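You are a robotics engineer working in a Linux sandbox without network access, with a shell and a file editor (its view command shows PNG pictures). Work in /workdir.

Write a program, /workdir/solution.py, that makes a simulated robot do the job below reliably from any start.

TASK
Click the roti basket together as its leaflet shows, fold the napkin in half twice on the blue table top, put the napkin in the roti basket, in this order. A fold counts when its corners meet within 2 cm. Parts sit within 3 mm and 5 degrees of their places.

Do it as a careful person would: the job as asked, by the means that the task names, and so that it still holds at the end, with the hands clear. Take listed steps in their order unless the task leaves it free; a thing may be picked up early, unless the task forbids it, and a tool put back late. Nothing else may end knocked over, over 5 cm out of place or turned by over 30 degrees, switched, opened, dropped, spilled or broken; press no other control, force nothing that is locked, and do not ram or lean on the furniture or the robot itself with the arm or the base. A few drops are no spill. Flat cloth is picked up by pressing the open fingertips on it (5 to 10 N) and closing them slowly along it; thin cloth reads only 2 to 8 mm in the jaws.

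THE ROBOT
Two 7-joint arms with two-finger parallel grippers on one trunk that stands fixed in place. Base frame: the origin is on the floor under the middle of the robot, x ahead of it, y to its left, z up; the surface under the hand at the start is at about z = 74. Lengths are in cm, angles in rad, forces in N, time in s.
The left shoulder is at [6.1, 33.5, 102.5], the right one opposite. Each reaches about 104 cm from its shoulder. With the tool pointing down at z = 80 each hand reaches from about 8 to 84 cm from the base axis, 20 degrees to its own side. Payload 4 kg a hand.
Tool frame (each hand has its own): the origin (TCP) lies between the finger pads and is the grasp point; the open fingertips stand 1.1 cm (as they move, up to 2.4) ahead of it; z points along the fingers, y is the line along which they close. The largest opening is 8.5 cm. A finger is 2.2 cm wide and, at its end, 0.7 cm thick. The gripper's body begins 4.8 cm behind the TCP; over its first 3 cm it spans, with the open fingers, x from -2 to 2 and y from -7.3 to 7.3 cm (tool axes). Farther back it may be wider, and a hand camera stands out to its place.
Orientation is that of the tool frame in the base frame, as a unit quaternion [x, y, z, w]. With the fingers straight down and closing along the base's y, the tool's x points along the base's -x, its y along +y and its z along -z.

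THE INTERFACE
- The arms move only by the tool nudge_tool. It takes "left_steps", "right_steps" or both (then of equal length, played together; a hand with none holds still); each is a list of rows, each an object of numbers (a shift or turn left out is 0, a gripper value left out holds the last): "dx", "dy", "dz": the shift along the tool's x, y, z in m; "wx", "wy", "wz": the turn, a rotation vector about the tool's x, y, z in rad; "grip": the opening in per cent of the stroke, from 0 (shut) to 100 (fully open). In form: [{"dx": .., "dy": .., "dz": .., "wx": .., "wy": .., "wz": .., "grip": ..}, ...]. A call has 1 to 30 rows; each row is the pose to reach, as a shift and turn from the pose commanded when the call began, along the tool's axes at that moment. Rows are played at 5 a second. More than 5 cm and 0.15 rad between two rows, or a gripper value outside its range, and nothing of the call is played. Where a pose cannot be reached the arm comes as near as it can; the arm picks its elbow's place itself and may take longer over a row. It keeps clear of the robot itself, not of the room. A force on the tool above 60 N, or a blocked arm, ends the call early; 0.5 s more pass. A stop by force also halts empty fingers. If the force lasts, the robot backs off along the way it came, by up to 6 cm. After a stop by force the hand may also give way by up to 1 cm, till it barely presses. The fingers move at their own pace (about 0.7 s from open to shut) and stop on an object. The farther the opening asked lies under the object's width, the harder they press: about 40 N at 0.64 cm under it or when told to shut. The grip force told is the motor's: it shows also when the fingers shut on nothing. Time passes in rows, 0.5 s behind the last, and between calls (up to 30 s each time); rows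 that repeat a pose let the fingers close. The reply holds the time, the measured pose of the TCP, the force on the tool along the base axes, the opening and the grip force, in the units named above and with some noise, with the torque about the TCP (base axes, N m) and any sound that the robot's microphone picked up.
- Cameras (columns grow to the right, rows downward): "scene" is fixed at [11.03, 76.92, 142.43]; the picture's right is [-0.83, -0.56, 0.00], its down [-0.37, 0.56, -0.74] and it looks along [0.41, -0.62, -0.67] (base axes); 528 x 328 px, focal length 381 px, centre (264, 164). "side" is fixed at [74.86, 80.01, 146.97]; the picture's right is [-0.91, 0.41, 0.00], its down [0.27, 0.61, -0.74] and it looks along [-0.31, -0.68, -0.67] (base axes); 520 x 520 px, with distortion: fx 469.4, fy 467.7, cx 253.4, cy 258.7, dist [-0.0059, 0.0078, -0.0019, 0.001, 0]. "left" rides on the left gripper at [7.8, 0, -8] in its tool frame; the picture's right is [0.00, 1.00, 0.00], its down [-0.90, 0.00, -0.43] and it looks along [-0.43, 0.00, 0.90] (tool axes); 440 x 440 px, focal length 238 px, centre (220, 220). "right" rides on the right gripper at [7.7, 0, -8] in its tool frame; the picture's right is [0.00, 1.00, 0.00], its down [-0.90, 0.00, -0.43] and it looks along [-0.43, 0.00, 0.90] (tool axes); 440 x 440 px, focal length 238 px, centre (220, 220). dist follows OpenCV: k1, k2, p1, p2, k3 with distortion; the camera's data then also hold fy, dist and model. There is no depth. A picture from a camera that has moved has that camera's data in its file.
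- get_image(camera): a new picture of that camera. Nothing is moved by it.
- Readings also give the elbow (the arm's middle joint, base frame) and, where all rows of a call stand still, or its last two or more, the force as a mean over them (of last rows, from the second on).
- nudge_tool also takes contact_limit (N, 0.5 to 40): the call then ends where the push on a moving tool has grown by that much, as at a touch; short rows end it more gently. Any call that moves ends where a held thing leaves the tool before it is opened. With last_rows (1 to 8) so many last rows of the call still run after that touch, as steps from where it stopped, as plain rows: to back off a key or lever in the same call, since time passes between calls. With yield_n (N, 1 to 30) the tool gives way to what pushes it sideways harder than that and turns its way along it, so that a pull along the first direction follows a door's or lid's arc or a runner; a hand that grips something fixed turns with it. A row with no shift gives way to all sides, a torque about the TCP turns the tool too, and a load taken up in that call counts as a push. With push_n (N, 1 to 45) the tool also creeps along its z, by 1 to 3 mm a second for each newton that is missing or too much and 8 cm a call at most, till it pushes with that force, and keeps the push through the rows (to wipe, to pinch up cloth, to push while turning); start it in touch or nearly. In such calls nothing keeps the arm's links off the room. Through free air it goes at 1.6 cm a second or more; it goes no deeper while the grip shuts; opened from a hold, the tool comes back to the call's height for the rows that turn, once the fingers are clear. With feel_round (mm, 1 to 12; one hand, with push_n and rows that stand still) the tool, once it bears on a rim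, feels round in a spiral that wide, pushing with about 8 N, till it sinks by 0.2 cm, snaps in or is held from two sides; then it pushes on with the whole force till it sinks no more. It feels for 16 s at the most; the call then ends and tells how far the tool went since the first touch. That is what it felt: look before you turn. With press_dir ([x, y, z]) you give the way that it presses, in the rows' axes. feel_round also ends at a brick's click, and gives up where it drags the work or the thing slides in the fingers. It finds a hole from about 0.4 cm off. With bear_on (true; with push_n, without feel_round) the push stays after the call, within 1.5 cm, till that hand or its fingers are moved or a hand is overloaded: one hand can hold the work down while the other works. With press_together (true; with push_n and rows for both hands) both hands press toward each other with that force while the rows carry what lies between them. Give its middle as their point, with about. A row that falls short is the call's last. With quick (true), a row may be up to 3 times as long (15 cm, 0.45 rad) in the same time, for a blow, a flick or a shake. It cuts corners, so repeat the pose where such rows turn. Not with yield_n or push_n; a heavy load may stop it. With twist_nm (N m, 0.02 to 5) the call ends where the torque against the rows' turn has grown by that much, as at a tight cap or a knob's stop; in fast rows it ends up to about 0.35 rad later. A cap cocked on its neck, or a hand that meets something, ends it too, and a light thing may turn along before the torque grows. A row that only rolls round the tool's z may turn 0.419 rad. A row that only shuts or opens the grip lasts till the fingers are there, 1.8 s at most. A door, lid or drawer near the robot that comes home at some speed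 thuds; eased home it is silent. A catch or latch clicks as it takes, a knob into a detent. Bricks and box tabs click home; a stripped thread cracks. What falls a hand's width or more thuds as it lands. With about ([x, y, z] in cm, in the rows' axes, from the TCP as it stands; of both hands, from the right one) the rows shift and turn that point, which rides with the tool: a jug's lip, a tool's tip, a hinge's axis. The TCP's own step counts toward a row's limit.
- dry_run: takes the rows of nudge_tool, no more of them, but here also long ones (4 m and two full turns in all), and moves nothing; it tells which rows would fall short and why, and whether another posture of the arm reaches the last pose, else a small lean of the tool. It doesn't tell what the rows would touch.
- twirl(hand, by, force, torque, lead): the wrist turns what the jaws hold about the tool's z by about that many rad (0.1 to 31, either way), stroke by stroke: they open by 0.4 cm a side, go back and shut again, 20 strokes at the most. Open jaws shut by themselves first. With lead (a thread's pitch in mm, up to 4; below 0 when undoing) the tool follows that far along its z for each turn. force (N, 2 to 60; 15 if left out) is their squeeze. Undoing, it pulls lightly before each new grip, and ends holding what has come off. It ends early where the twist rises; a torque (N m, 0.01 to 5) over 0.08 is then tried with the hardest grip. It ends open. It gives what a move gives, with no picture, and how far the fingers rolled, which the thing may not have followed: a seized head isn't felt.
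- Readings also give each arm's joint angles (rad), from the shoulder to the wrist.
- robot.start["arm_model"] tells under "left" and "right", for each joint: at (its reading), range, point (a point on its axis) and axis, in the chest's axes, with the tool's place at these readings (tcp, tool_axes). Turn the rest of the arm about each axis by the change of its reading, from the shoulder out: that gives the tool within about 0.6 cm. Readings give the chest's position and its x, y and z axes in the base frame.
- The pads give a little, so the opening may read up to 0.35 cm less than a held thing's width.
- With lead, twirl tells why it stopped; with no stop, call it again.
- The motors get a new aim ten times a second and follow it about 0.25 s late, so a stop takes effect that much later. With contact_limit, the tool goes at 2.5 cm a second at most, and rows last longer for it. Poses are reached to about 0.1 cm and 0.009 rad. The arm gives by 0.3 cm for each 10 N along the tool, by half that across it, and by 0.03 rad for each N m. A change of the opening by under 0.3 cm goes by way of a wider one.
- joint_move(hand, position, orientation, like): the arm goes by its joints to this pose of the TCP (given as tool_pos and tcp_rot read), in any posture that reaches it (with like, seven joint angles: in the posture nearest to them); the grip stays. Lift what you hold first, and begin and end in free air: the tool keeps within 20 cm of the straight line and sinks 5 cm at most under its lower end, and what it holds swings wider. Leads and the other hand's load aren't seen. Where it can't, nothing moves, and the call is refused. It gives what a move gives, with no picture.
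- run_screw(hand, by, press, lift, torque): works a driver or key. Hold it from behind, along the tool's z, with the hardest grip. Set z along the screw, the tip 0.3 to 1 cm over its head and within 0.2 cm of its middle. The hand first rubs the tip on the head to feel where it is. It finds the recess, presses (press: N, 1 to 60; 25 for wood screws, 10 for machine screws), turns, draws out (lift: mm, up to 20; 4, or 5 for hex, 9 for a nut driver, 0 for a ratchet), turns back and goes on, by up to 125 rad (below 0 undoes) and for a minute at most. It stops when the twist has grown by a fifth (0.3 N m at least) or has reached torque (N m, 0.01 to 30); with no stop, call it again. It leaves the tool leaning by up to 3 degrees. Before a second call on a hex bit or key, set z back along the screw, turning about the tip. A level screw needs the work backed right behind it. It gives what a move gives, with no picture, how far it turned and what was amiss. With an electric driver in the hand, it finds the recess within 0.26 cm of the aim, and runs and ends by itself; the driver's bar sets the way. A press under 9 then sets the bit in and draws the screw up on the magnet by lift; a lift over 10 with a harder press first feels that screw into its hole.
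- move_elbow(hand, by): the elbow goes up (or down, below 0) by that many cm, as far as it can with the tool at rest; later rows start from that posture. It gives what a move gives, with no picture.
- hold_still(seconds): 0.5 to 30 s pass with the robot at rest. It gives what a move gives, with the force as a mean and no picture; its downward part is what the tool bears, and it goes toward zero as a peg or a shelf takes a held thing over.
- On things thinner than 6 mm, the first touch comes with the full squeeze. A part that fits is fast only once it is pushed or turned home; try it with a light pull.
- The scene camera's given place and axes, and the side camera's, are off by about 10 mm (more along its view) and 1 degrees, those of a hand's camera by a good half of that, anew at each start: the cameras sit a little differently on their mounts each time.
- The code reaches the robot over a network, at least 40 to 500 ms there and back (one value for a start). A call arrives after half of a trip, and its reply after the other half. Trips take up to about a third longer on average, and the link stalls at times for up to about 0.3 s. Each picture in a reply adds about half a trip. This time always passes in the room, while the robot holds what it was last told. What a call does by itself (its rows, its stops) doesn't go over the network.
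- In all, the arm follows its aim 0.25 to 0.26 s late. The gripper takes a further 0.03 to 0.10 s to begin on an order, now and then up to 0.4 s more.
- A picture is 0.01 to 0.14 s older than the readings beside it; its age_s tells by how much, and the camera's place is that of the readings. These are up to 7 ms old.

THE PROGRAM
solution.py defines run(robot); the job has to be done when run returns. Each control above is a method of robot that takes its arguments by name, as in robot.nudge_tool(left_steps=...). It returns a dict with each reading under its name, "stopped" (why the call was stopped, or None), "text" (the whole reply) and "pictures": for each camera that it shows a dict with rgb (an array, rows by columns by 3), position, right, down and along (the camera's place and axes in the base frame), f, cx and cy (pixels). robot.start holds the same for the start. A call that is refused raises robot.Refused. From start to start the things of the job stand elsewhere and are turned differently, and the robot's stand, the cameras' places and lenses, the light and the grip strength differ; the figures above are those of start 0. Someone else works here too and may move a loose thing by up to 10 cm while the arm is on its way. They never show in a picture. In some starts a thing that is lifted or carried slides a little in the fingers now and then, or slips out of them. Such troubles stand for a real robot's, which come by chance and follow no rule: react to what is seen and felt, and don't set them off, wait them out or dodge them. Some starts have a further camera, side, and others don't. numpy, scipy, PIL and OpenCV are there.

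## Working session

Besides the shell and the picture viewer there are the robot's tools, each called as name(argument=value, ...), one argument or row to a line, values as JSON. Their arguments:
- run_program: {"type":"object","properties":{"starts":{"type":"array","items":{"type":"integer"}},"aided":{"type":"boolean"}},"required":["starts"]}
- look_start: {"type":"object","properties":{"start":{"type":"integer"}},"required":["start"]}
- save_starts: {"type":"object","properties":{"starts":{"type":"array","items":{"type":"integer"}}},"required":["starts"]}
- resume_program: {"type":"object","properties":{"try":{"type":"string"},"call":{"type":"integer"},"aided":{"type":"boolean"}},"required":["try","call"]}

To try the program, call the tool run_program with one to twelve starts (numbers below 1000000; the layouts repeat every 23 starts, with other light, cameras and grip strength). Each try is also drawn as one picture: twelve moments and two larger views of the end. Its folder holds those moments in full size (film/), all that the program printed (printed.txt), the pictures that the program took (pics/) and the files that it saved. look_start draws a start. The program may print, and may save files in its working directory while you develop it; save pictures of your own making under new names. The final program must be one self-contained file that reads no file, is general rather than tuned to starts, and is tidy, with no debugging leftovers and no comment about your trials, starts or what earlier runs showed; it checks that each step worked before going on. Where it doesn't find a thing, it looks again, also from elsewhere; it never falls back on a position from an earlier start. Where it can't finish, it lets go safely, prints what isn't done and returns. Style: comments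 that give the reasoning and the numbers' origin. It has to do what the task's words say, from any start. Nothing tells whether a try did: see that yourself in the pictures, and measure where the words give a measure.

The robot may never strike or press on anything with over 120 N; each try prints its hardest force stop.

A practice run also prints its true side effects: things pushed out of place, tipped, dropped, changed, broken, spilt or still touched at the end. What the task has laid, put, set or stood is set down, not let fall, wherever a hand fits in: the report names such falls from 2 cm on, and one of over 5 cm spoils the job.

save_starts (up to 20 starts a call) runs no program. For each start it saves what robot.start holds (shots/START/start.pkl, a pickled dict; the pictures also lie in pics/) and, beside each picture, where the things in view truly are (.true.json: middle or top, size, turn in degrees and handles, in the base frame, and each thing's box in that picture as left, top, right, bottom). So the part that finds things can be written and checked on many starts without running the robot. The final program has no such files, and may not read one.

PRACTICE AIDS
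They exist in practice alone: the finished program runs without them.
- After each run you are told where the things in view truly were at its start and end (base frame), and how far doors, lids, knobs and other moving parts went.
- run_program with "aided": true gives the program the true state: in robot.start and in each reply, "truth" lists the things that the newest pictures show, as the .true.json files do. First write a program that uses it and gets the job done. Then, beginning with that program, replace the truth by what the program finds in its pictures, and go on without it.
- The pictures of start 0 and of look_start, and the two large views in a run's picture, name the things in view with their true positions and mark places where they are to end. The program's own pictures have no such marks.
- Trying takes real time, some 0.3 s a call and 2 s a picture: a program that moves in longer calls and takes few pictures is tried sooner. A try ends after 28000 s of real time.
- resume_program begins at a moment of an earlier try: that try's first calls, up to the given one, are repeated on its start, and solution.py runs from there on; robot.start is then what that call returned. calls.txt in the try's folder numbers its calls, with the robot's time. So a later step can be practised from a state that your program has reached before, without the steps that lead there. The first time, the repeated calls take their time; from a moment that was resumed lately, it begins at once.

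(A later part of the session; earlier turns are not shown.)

```bash
cd /workdir && cat p4_basket.py
```

```text
# ------------------------------------------------------------------ assembly

# How a part is handled; lengths are measured in pictures and by touch.
# seats: its places in the basket's frame.
# tips: where the fingertips hold it, over its origin.
# width: what the opening then reads; gape: the opening on the way to it.
# entry: how far over its seat it first can touch the basket.
# carry: the height at which it passes over all that is on the table by then.
# pitches, rolls: leans of the tool along and across it that still hold it well.
Part = namedtuple("Part", "shape seats tips width gape entry carry pitches rolls")

# In the leaflet's order. A grid is held by its fin and only laid in; trims
# and handles snap in.
GRIDS = Part(GRID, [flat(x, 0, 90, 1.2) for x in (-5.05, 5.05)],
             0.2, 0.4, 2.4, 4.1, 81.8, (0, -12, 12), (0,))
TRIMS = Part(TRIM, [flat(0, y, 0, 5.0) for y in (-10.13, 10.13)],
             -1.05, 1.2, 2.4, 1.0, 82.0, (0, -10, 10, 20, 30), (0, -10, 10, -20, 20))
HANDLES = Part(HANDLE, [flat(x, 0, 90, 8.1) for x in (-10.9, 10.9)],
               -1.1, 1.0, 2.8, 1.4, 88.5, (0, -15, 15, -25, 25, -35, 35),
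               (0, -15, 15, -25, 25, -35, 35))
# A handle that has fallen on its side is taken across both legs.
LYING_HANDLES = Part(LYING, [], -0.5, 7.35, STROKE, 0, 85.0, (0, -15, 15, -30, 30), (0,))
# Its usual frame in that of the lying one; its collars lift the legs by 3 degrees.
RIGHTED = Pose([-2.15, 0, -0.1], turn([0, 1, 0], -3) @ [[0, 0, -1], [-1, 0, 0], [0, 1, 0]])

# take, hold: the tool in the part's frame as it comes to it and as it holds it.
# goal: the part's pose in the base frame; seat: None for a stop on the table.
Plan = namedtuple("Plan", "cost hand take hold goal seat")
AWKWARD = 2.0   # a plan that costs more is near the end of reach, or near a thing


def grasps(part):
    """The ways to hold a part, as (cost, take, hold)."""
    for side, pitch, roll in itertools.product((0, 180), part.pitches, part.rolls):
        # A camera that hangs low looks along the part and misses a slide.
        cost = (abs(pitch) + abs(roll)) / 40 + max(0, -pitch - 15) / 25
        rolled = turn([1, 0, 0], roll)
        if part is HANDLES:
            hold = Pose([0, 0, 0], rolled @ down(side, pitch)).backed(TIP + part.tips)
            yield cost, hold, hold
            continue
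        # A leaning finger's corner is lower than the middle of its tip.
        tips = (part.tips + 1.1 * abs(np.sin(np.radians(pitch)))) * UP
        if part is LYING_HANDLES:
            tips[0] = -0.5  # clear of the collars
        hold = Pose(tips, down(side, pitch)).backed(tip_ahead(part.width))
        # Rolled fingers tip a trim over its lower edge as they close.
        foot = flat(0, 0, 0, -part.shape.rest)
        take = foot @ Pose([0, 0, 0], rolled) @ foot.inverse() @ hold
        yield cost, take if roll else hold, hold


def hands_over(plan):
    """Whether a lying handle is held so that the right hand can get at its bar."""
    return plan.hand == "left" and np.allclose(plan.hold.R, down(0))


class Assembly:
    """Puts the basket together."""

    def __init__(self, scene):
        self.scene, self.arms = scene, scene.arms
        self.tried_holder = False

    # Planning

    def effort(self, hand, poses, points=None, skip=()):
        """The cost of having the hand at these poses; `points` on the tool
        have to be clear of the things at the first."""
        strain = max(self.arms.strain(hand, pose) for pose in poses)
        across = poses[0].p[1] * (1 if hand == "right" else -1)
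        cost = strain ** 2 + 20 * max(0, strain - 0.85) + max(0, across - 15) / 50
        if points is not None and cost < 6 * AWKWARD:
            cost += 5 * max(0, 0.7 - self.scene.room(poses[0], points, skip))
        return cost

    def swing(self, hand, hold, start, goal, step=3.5):
        """Tool poses that carry a thing level from start to goal. Of the two
        ways round it takes the one that is easier on the wrist."""
        short, ways = wrap(goal.yaw - start.yaw), []
        for angle in (short, short - np.copysign(360, short)):
            count = int(max(distance(start, goal) / step, abs(angle) / (2 * step))) + 1
            poses = [Pose(start.p + f * (goal.p - start.p), turn(UP, f * angle) @ start.R) @ hold
                     for f in np.arange(1, count + 1) / count]
            ways.append((self.effort(hand, poses) + abs(angle) / 600, poses))
        return min(ways, key=lambda way: way[0])

    def lift(self, part, pose):
        """The shifts that take a part up from the table. A grid that may have
        the napkin's edge on it is drawn out from under it first."""
        napkin, out = self.scene.loose[NAPKIN][0], np.zeros(3)
        on_table = pose.p[2] < TABLE + GRID.rest + 0.1 and not isinstance(pose, Rough)
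        if part.shape is GRID and on_table and overlap(GRID, pose, NAPKIN, napkin, 0.3):
            out[1] = np.copysign(4, pose.p[1] - napkin.p[1])
        return [2 * UP, 2 * UP + out, (part.carry - pose.p[2]) * UP + out]

    def takes(self, part, pose, rolled=True):
        """Plans that end with the part in the hand."""
        body, lifted, plans = gripper(part.gape), self.lift(part, pose)[-1], []
        for hand, (cost, take, hold) in itertools.product(HANDS, grasps(part)):
            if rolled or take is hold:
                tool = pose @ take
                cost += self.effort(hand, [tool, tool.shifted(lifted)], body, (pose, HOLDER))
                plans.append(Plan(cost, hand, take, hold, None, None))
        return sorted(plans, key=lambda plan: plan.cost)

    def extend(self, part, pose, plans, seat):
        """The best of the plans, led on to a seat."""
        basket, body, options = self.scene.basket, gripper(part.gape), []
        for plan, flip in itertools.product(plans, (0, 180)):
            goal = basket @ seat @ flat(0, 0, flip, 0)
            tool = goal @ plan.hold
            poses = [tool, tool.backed(4.5), tool.shifted((part.carry - goal.p[2]) * UP),
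                     tool.shifted(self.aside(part, goal, plan.hold))]
            cost = self.effort(plan.hand, poses, body[body[:, 2] < -4], (pose,))
            options.append(plan._replace(cost=plan.cost + cost, goal=goal, seat=seat))
        options.sort(key=lambda plan: plan.cost)
        return min((plan._replace(cost=plan.cost + self.swing(
            plan.hand, plan.hold, pose, plan.goal, 12)[0] / 2) for plan in options[:8]),
            key=lambda plan: plan.cost)

    def stopover(self, part, pose, seats):
        """A plan to a free spot from which the part can be put in directly."""
        scene, shape = self.scene, part.shape
        upright = [hold for cost, _, hold in grasps(part) if cost == 0]
        first = [plan for plan in self.takes(part, pose) if plan.cost < 6 * AWKWARD][:4]
        spots = []
        for x, y, yaw in itertools.product(range(4, 45, 2), range(-54, 40, 2), range(0, 180, 30)):
            spot = flat(scene.near_edge + x, y, yaw, TABLE + shape.rest)
            corners = spot.point(shape.box)
            if corners[:, 0].min() < scene.near_edge + 2.5 or distance(spot, pose) > 45:
                continue
            # A trim is taken too low to be set on the cloth; a grid is not.
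            cloth = overlap(shape, spot, NAPKIN, scene.loose[NAPKIN][0], 1)
            if cloth and part is TRIMS or any(
                    overlap(shape, spot, other, at, 3 if part is TRIMS else 1)
                    for other, at in scene.things() if other is not NAPKIN and at is not pose):
                continue
            reach = min(self.effort("right", [spot @ hold]) for hold in upright)
            spots.append((reach + (cloth > 0) + cloth / 200 + distance(spot, pose) / 60,
                          spot.shifted(0.15 * (cloth > 0) * UP)))
        plans = []
        for cost, spot in sorted(spots, key=lambda s: s[0])[:15]:
            second = self.takes(part, spot, rolled=False)
            cost += min(self.extend(part, spot, second, seat).cost for seat in seats)
            for plan, flip in itertools.product(first, (0, 180)):
                goal = spot @ flat(0, 0, flip, 0)
                more = self.effort(plan.hand, [goal @ plan.hold], gripper(part.gape), (pose,))
                more += self.swing(plan.hand, plan.hold, pose, goal, 12)[0] / 2
                plans.append(plan._replace(cost=plan.cost + cost + more, goal=goal))
        return min(plans, key=lambda plan: plan.cost, default=None)

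    def choose(self, part, seats):
        """The next part and its plan. A fallen one or else the one nearest to the
        basket goes first, as it is most in the way, to a seat that leaves the
        other a good one."""
        poses = sorted(self.scene.loose[part.shape],
                       key=lambda p: (not isinstance(p, Rough), distance(p, self.scene.basket)))
        table = []
        for pose in poses:
            takes = self.takes(part, pose, rolled=False)
            table.append([self.extend(part, pose, takes, seat) for seat in seats])
        order = min(itertools.permutations(range(len(seats))), key=lambda order: sum(
            min(row[k].cost, np.inf if part is HANDLES else 4 * AWKWARD)
            for row, k in zip(table, order)))
        plan = table[0][order[0]]
        if plan.cost > AWKWARD and part is not HANDLES:
            stop = self.stopover(part, poses[0], seats)
            if stop and stop.cost + 0.5 < plan.cost:
                plan = stop
        return poses[0], plan

    def choose_lying(self):
        """A lying handle and the plan that brings it between the hands, legs to
        the left. There it is set down unless it is held for handing over."""
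        scene, part = self.scene, LYING_HANDLES
        pose = scene.loose[LYING][0]
        spot = Rough([48, scene.basket.p[1] + 30, TABLE + LYING.rest + 0.1], turn(UP, 90))
        plans = [plan._replace(goal=spot, cost=plan.cost + self.swing(
            plan.hand, plan.hold, pose, spot, 12)[0] / 2) for plan in self.takes(part, pose)]
        return pose, min(plans, key=lambda plan: plan.cost - 1.5 * AWKWARD * hands_over(plan))

    # Handling

    def approach(self, hand, shape, pose, take, gape):
        """Brings the open fingers round a thing, looking twice on the way.
        Returns its pose, or None if it takes a new plan, as for a moved thing."""
        arms, scene = self.arms, self.scene
        arms.travel(hand, (pose @ take).backed(8), STROKE)
        for find, leeway, backs in ((scene.locate, 3, (4, 2.2)), (scene.refine, 0.6, (1.8,))):
            seen = find(scene.hide_seated(scene.look(hand)), shape, pose)
            if distance(seen, pose) > leeway or abs(wrap(seen.yaw - pose.yaw)) > 5 * leeway:
                return None
            pose = seen
            if not arms.move(hand, *((pose @ take).backed(back) for back in backs),
                             step=1, grip=gape, contact_limit=6):
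                if arms.reply["stopped"]:
                    break
                # The arm has drifted into a posture that doesn't get there.
                arms.go(hand, arms.pose(hand).backed(5))
                arms.unwind(hand, (pose @ take).backed(13))
                return None
        else:
            arms.move(hand, pose @ take, step=0.3, contact_limit=3)
        if np.linalg.norm(arms.pose(hand).p - (pose @ take).p) > 0.6:
            raise Mishap(f"the fingers were stopped short of a {shape.name}")
        return pose

    def feel_for(self, part, pose, plan):
        """The same for a fallen part. Its height is the least sure, so the fingers
        go on till they touch what it lies on, or a grid's plate."""
        arms, hand, tool = self.arms, plan.hand, pose @ plan.take
        gape = part.gape + 1.8 * (part is GRIDS)    # it may be one row of holes off
        stretch = tip_ahead(part.width) - tip_ahead(gape)   # as they close
        beyond = 0 if part is HANDLES else 0.6 + stretch
        arms.travel(hand, tool.backed(8), gape)
        if arms.move(hand, tool.backed(1.8), step=1, contact_limit=6):
            arms.move(hand, tool.backed(-beyond), step=0.2, contact_limit=2)
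        if tool.local(arms.pose(hand).p)[2] < (-1.4 if part is TRIMS else -0.8):
            raise Mishap(f"the fingers were stopped short of a {part.shape.name}")
        if beyond:
            arms.go(hand, arms.pose(hand).backed(0.15 + stretch))
        return pose

    def check_hold(self, hand, shape, width):
        if self.arms.opening(hand) < width - 0.22:
            raise Mishap(f"the fingers have no hold of the {shape.name}")

    def close_on(self, hand, shape, width):
        self.arms.grip([hand], 0)
        if abs(self.arms.opening(hand) - width) > 0.22:
            raise Mishap(f"the fingers missed the {shape.name}")

    def pick(self, part, pose, plan):
        """Closes the fingers on the part. Returns its pose in the camera's frame."""
        arms, scene, hand = self.arms, self.scene, plan.hand
        if plan.take is not plan.hold:
            # The lower of two rolled fingers meets the table first, and it
            # rises as they close.
            arms.grip([hand], part.width + 0.5)
            arms.move(hand, pose @ plan.take, step=0.2, contact_limit=2)
        if arms.reply["stopped"]:
            arms.go(hand, arms.pose(hand).shifted(0.1 * UP))
        self.close_on(hand, part.shape, part.width)
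        scene.forget(pose)
        view = scene.look(hand)
        seen = view.tool @ plan.hold.inverse()
        if plan.take is plan.hold and not isinstance(pose, Rough):
            tilt = 2.0 if part is HANDLES else 0.1   # it has play in its holder
            seen = fit(view, part.shape, pose, [0.3, 0.3, 0.03, tilt, 0.1, 3])[0]
        return view.camera.inverse() @ seen

    def lowered(self, part, hold, tools):
        """The same way, but only 2.5 cm over the table where nothing stands near,
        so that a part that slips does not fall far. The basket gets a wide berth,
        as it may have been moved."""
        scene, shape = self.scene, part.shape
        underside = spread(*(np.linspace(-half, half, 2 + int(half)) for half in shape.half), -shape.rest)
        points = np.vstack([gripper(part.width), hold.inverse().point(underside)])
        drop = (part.carry - shape.rest - TABLE - 2.5) * UP
        free = [scene.clearance(tool.shifted(-drop).point(points)) > 1.2 and np.linalg.norm(
            (tool.point(points) - scene.basket.p)[:, :2], axis=1).min() > 19 for tool in tools]
        return [tool.shifted(-drop * (0.5 * all(free[max(0, k - 1):k + 2]) + 0.5 * all(free[max(0, k - 2):k + 3])))
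                for k, tool in enumerate(tools)]

    def carry(self, part, plan, start, goal):
        """Lifts the held part and takes it over the things to above the goal."""
        arms, hand = self.arms, plan.hand
        *first, last = self.lift(part, start)
        tool = arms.pose(hand)
        arms.go(hand, *map(tool.shifted, first), step=0.5)
< truncated lines 274-303 >
...GHTED
        pose = Rough(pose.p, pose.R)
        plans = [Plan(0, "right", hold, hold, None, None)
                 for cost, _, hold in grasps(HANDLES) if cost == 0]
        plan = min((self.extend(HANDLES, pose, plans, seat) for seat in seats),
                   key=lambda plan: plan.cost)
        try:
            held = self.pick(HANDLES, self.feel_for(HANDLES, pose, plan), plan)
        except Mishap:
            self.arms.let_go("right", HANDLES.gape)
            raise
        self.arms.let_go("left", STROKE)
        scene.park("left")
        return pose, plan, held

    def aside(self, part, goal, hold):
        """From a seat to where the camera sees the held part against the plain
        table, 3 cm outside the wall. A grid's holes show against anything; it
        comes down nearer to the middle, where only its ends are near a wall."""
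        rise = (part.entry + 0.7) * UP
        out = unit(at_height(goal.p - self.scene.basket.p, 0))
        if part is GRIDS:
            return rise - 0.5 * out
        if part is TRIMS:
            # This brings the next wall into view, which tells the place along the trim.
            rise += 3 * heading((goal @ hold).yaw)
        camera = (goal @ hold).point(CAMERA) + rise
        sights = goal.p + rise - camera - np.outer((0, part.shape.rest), UP)
        behind = camera + sights * (TABLE - camera[2]) / sights[:, 2:]
        return rise + out * np.clip(3 - min((behind - goal.p) @ out), 0, 8)

    def measure_held(self, view, part, guesses, margin):
        """The part's pose in the camera's frame. It may have slid along the pads,
        but that is believed only if the support is then better by `margin`."""
        axes, fits = view.tool.R, []
        roll = 2.0 if part is HANDLES else 0.3   # a round bar rolls in the pads
        for held in guesses:
            pose, support = fit(view, part.shape, view.camera @ held,
                                [0.05, 0.03, 0.05, roll, 0.5, 0.3], axes, (4, 2))
            fits.append((support + margin, pose))
        for x, z in np.multiply(CROSS + [(-2, 0), (2, 0)], (0.7, 0.6)):
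            start = (view.camera @ guesses[-1]).shifted(axes @ [x, 0, z])
            fits.append(fit(view, part.shape, start, [0.5, 0.03, 0.5, 2 * roll, 5, 0.5], axes)[::-1])
        return view.camera.inverse() @ max(fits, key=lambda f: f[0])[1]

    def aim(self, view, part, held, seat, find):
        """The tool's pose that seats the held part. Part and basket are taken
        in the same picture, so errors of the arm and the camera drop out."""
        scene, pose = self.scene, view.camera @ held
        scene.hide_seated(view).hide(part.shape.bodies, pose)
        goal = aligned(find(view, BASKET, scene.basket) @ seat, pose)
        return goal @ pose.inverse() @ view.tool

    def find_basket(self, part, plan, held, tool):
        """Looks for a basket that has been moved, past the part in the hand.
        From far up a grid would hide all of it."""
        for up, side in ((1.5, 0), (5, 0), (5, 7), (5, -7), (14, 12), (14, -12)):
            goal = tool.shifted(up * UP + side * heading(tool.yaw + 90))
            if self.effort(plan.hand, [goal], gripper(part.width)) > AWKWARD and side:
                continue
            self.arms.move(plan.hand, Pose(at_height(self.arms.pose(plan.hand).p, goal.p[2]), goal.R), goal)
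            if self.arms.reply["stopped"]:
                self.arms.fail(plan.hand)
            try:
                return self.aim(self.scene.look(plan.hand), part, held, plan.seat, self.scene.locate)
            except Mishap:
                pass
        raise Trouble("the basket is not to be seen")

    def insert(self, part, plan, held):
        """From above the seat; measures anew after each try that is blocked."""
        arms, scene, hand = self.arms, self.scene, plan.hand
        guesses = [held]
        for attempt in range(8):
            goal = aligned(scene.basket @ plan.seat, plan.goal)
            aside = self.aside(part, goal, plan.hold)
            arms.go(hand, (goal @ plan.hold).shifted(aside), step=2)
            self.check_hold(hand, part.shape, part.width)
            view = scene.look(hand)
            held = self.measure_held(view, part, guesses, 0.04 if attempt % 2 else 0.15)
            guesses = [guesses[0], held]
            try:
                tool = self.aim(view, part, held, plan.seat, scene.refine)
                over = aside if part is GRIDS else (part.entry + 0.6) * UP
                arms.go(hand, tool.shifted(over), step=2)
                # A trim or handle now hides the wall that it is to go on.
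                find = scene.refine if part is GRIDS else scene.confirm
                tool = self.aim(scene.look(hand), part, held, plan.seat, find)
            except Mishap:
                if arms.reply["stopped"]:
                    raise
                self.find_basket(part, plan, held, view.tool)
                continue
            out = unit(at_height(goal.p - scene.basket.p, 0))
            if self.seat(hand, part, tool, over, out, attempt):
                scene.seated.append((part.shape, plan.seat))
                return self.arms.let_go(hand, part.gape)
            back = at_height(over, 0.3)
            arms.go(hand, arms.pose(hand).shifted(back), tool.shifted(over), step=0.4)
        raise Trouble(f"a {part.shape.name} does not go into its place")

    def seat(self, hand, part, tool, over, out, attempt):
        """Lowers the part by touch. Returns whether it is home."""
        arms, snaps = self.arms, self.arms.snaps

        def short():
            if arms.snaps == snaps:
                if "left the tool" in (arms.reply["stopped"] or ""):
                    arms.fail(hand)
                self.check_hold(hand, part.shape, part.width)
            return arms.pose(hand).p[2] - tool.p[2]

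        def lower(*shifts, limit=3):
            arms.move(hand, *map(tool.shifted, shifts), step=0.17, contact_limit=limit)
            return short()

        if part is GRIDS:
            # Between the wall and the rib in the middle it has only 0.3 cm of
            # play, so it is laid against the wall first; the basket may slide.
            if lower(over - 0.2 * UP, at_height(over, 1.0)) > 1.3:
                return False
            arms.go(hand, tool.shifted(0.8 * UP + 0.45 * out), step=0.25)
            return lower(0.7 * UP + 0.28 * out, -0.1 * UP + 0.28 * out) < 0.2
        if lower(over - 0.2 * UP, -0.1 * UP) > 0.4 and arms.snaps == snaps:
            # It stands on an edge. A plain push would twist it out of the pads.
            arms.nudge(**{hand + "_steps": [{}] * 4}, push_n=10, feel_round=min(3 + attempt, 5),
                       press_dir=(-UP @ tool.R).tolist())
        if short() < 0.4 and arms.snaps == snaps:
            # It snaps at under 10 N, for which the arm gives 0.3 cm.
            lower(arms.pose(hand).p - tool.p - 0.6 * UP, limit=14)
        if arms.snaps == snaps:
            arms.nudge(**{hand + "_steps": [{}]})   # a late snap is told with the next call
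        return arms.snaps > snaps

    def bring(self, part, pose, plan, seats):
        """Takes a part to the plan's goal."""
        self.scene.clear_way_for(plan.hand)
        if isinstance(pose, Rough):
            self.feel_for(part, pose, plan)
        else:
            pose = self.approach(plan.hand, part.shape, pose, plan.take, part.gape)
            if pose is None:
                return
        held = self.pick(part, pose, plan)
        if not plan.seat:
            self.carry(part, plan, pose, plan.goal)
            if part is not LYING_HANDLES or not hands_over(plan):
                return self.set_down(part, plan)
            part, (pose, plan, held) = HANDLES, self.hand_over(plan, seats)
        self.carry(part, plan, pose, plan.goal.shifted(self.aside(part, plan.goal, plan.hold)))
        self.insert(part, plan, held)

    def press_home(self, hand, part, seat):
        """A part that slipped right over its seat may have dropped into it. Shut
        fingertips feel for its top, and snap it in if it is low enough."""
        arms, scene = self.arms, self.scene
        scene.locate(scene.hide_seated(scene.look_down(hand, scene.basket.p, 27)),
                     BASKET, scene.basket)
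        top = (scene.basket @ seat).shifted(part.shape.top * UP)
        tool = min((tips_at(top.p, down(top.yaw + side, lean))
                    for side in (0, 90, 180, 270) for lean in (0, 15, -15)),
                   key=lambda tool: self.effort(hand, [tool]) + tool.R[2, 2])
        arms.travel(hand, tool.shifted(3 * UP), 0)
        arms.move(hand, tool.shifted(-0.1 * UP), step=0.17, contact_limit=3)
        if arms.reply["stopped"] and arms.pose(hand).p[2] < tool.p[2] + 0.7:
            arms.move(hand, tool.shifted(-0.5 * UP), step=0.17, contact_limit=14)
        arms.go(hand, tool.shifted(5 * UP), step=1.5)
        if arms.snaps > sum(shape is not GRID for shape, _ in scene.seated):
            scene.seated.append((part.shape, seat))
            return True
        return False

    def recover(self, part, origin, seats):
        """Finds a part that was missed at `origin` or lost on the way from it."""
        scene, arms = self.scene, self.arms
        hand = min(HANDS, key=lambda hand: arms.pose(hand).p[2])
        last = arms.pose(hand).point([0, 0, TIP])
        for each in HANDS[::-1]:
            arms.put_down(each)
        for seat in seats if part is not GRIDS else ():
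            over = np.linalg.norm((scene.basket @ seat).local(last)[:2]) < 2
            if over and self.press_home(hand, part, seat):
                return
        # It lands up to 20 cm before the place where the hand comes to a stop.
        way = origin.p - last
        places = [last + way * min(1, 7 / np.linalg.norm(way)), last + way / 2, origin.p]
        shape = FALLEN[part.shape]
        pose = scene.find_fallen(shape, [*places, scene.basket.p])
        if pose:
            scene.loose[LYING if shape is LYING else part.shape].append(pose)
        elif part is HANDLES and not self.tried_holder:
            # It may have dropped back into the holder, where it stands upright.
            self.tried_holder = True
            free = [slot for slot in scene.slots()
                    if all(distance(slot, other) > 2 for other in scene.loose[HANDLE])]
            scene.loose[HANDLE].append(min(free, key=lambda slot: distance(slot, origin)))
        else:
            raise Trouble(f"a {shape.name} is nowhere to be seen")

    def install(self, part):
        """Brings both parts of a kind to their seats."""
        scene = self.scene
        for _ in range(14):
            taken = [seat for _, seat in scene.seated]
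            seats = [seat for seat in part.seats if seat not in taken]
            if not seats:
                return
            if scene.loose[LYING]:
                handled, (pose, plan) = LYING_HANDLES, self.choose_lying()
            else:
                handled, (pose, plan) = part, self.choose(part, seats)
            shape = handled.shape
            outside = pose.p[2] < TABLE + shape.rest + 0.6 and distance(pose, scene.basket) > 10
            if plan.cost > 2.5 * AWKWARD and outside and overlap(shape, pose, BASKET, scene.basket, 4):
                self.move_basket(self.spot_with_room())
                continue
            if plan.cost > 6 * AWKWARD:
                raise Trouble(f"a {shape.name} is out of reach")
            others = [other for other in scene.loose[part.shape] if other is not pose]
            try:
                self.bring(handled, pose, plan, seats)
            except Mishap as mishap:
                print(f"{mishap}; looking again")
                scene.loose[part.shape], scene.loose[LYING] = others, []
                self.recover(part, pose, seats)
        raise Trouble(f"the {part.shape.name}s could not be put in")

    def spot_with_room(self):
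        """A place near the basket's that leaves room for fingers all round it."""
        scene = self.scene

        def crowding(spot):
            x, y, _ = spot.point(BASKET.box).min(0)
            cost = 50 * (max(0, scene.near_edge + 1 - x) + max(0, scene.right_end + 4 - y))
            for shape, pose in scene.things():
                if pose in scene.loose[shape] and shape is not BASKET:
                    cost += 20 * overlap(shape, pose, BASKET, spot, 1)
                    cost += overlap(shape, pose, BASKET, spot, 5) * (shape is not NAPKIN)
            return cost + distance(spot, scene.basket)

        return min((scene.basket.shifted(cm * heading(way))
                    for cm in (4, 7) for way in range(0, 360, 30)), key=crowding)

    def move_basket(self, goal):
        """The right hand takes the basket by the middle of a wall with sockets,
        0.5 cm over the grids, and carries it just clear of the table."""
        arms, scene, hand = self.arms, self.scene, "right"
        scene.clear_way_for(hand)
        for _ in range(5):
            options = []
            for wall, side, lean, flip in itertools.product(
                    (-10.1, 10.1), (90, -90), (0, 12, -12), (0, 180)):
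                hold = tips_at([wall, 0, 1.7 + abs(lean) / 50], down(side, lean))
                end = goal @ flat(0, 0, flip, 0)
                cost = self.effort(hand, [scene.basket @ hold], gripper(3.2), (BASKET, GRID, TRIM))
                cost += self.swing(hand, hold, scene.basket, end, 12)[0] + abs(lean) / 20
                options.append((cost + (flip > 0) * 9 * (goal.R == scene.basket.R).all(), hold, end))
            _, hold, end = min(options, key=lambda option: option[0])
            try:
                start = self.approach(hand, BASKET, scene.basket, hold, 3.2)
                if start is None:
                    continue
                self.close_on(hand, BASKET, 0.3)
                # It turns 3 cm farther from the napkin, which its corners would sweep.
                berth = 3 * (abs(wrap(end.yaw - start.yaw)) > 15)
                wide = end.shifted([0, -berth, 1.4])
                away = start.shifted([0, min(0, wide.p[1] - start.p[1]) * (berth > 0), 1.4])
                arms.go(hand, start.shifted(1.4 * UP) @ hold, step=0.4)
                arms.go(hand, away @ hold, *self.swing(hand, hold, away, wide, 2)[1],
                        end.shifted(1.4 * UP) @ hold, step=2)
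                arms.move(hand, end @ hold, step=0.3, contact_limit=6)
                scene.loose[BASKET] = [end]
                self.arms.let_go(hand, 3.2)
                arms.go(hand, (end @ hold).backed(9), grip=STROKE)
                if distance(scene.locate(scene.hide_seated(scene.look(hand)), BASKET, end), end) < 2:
                    return
            except Mishap as mishap:
                print(f"{mishap}; looking again")
                self.arms.let_go(hand, 3.2)
                scene.survey({BASKET: 1})
                scene.clear_way_for(hand)
        raise Trouble("the basket could not be moved")
```

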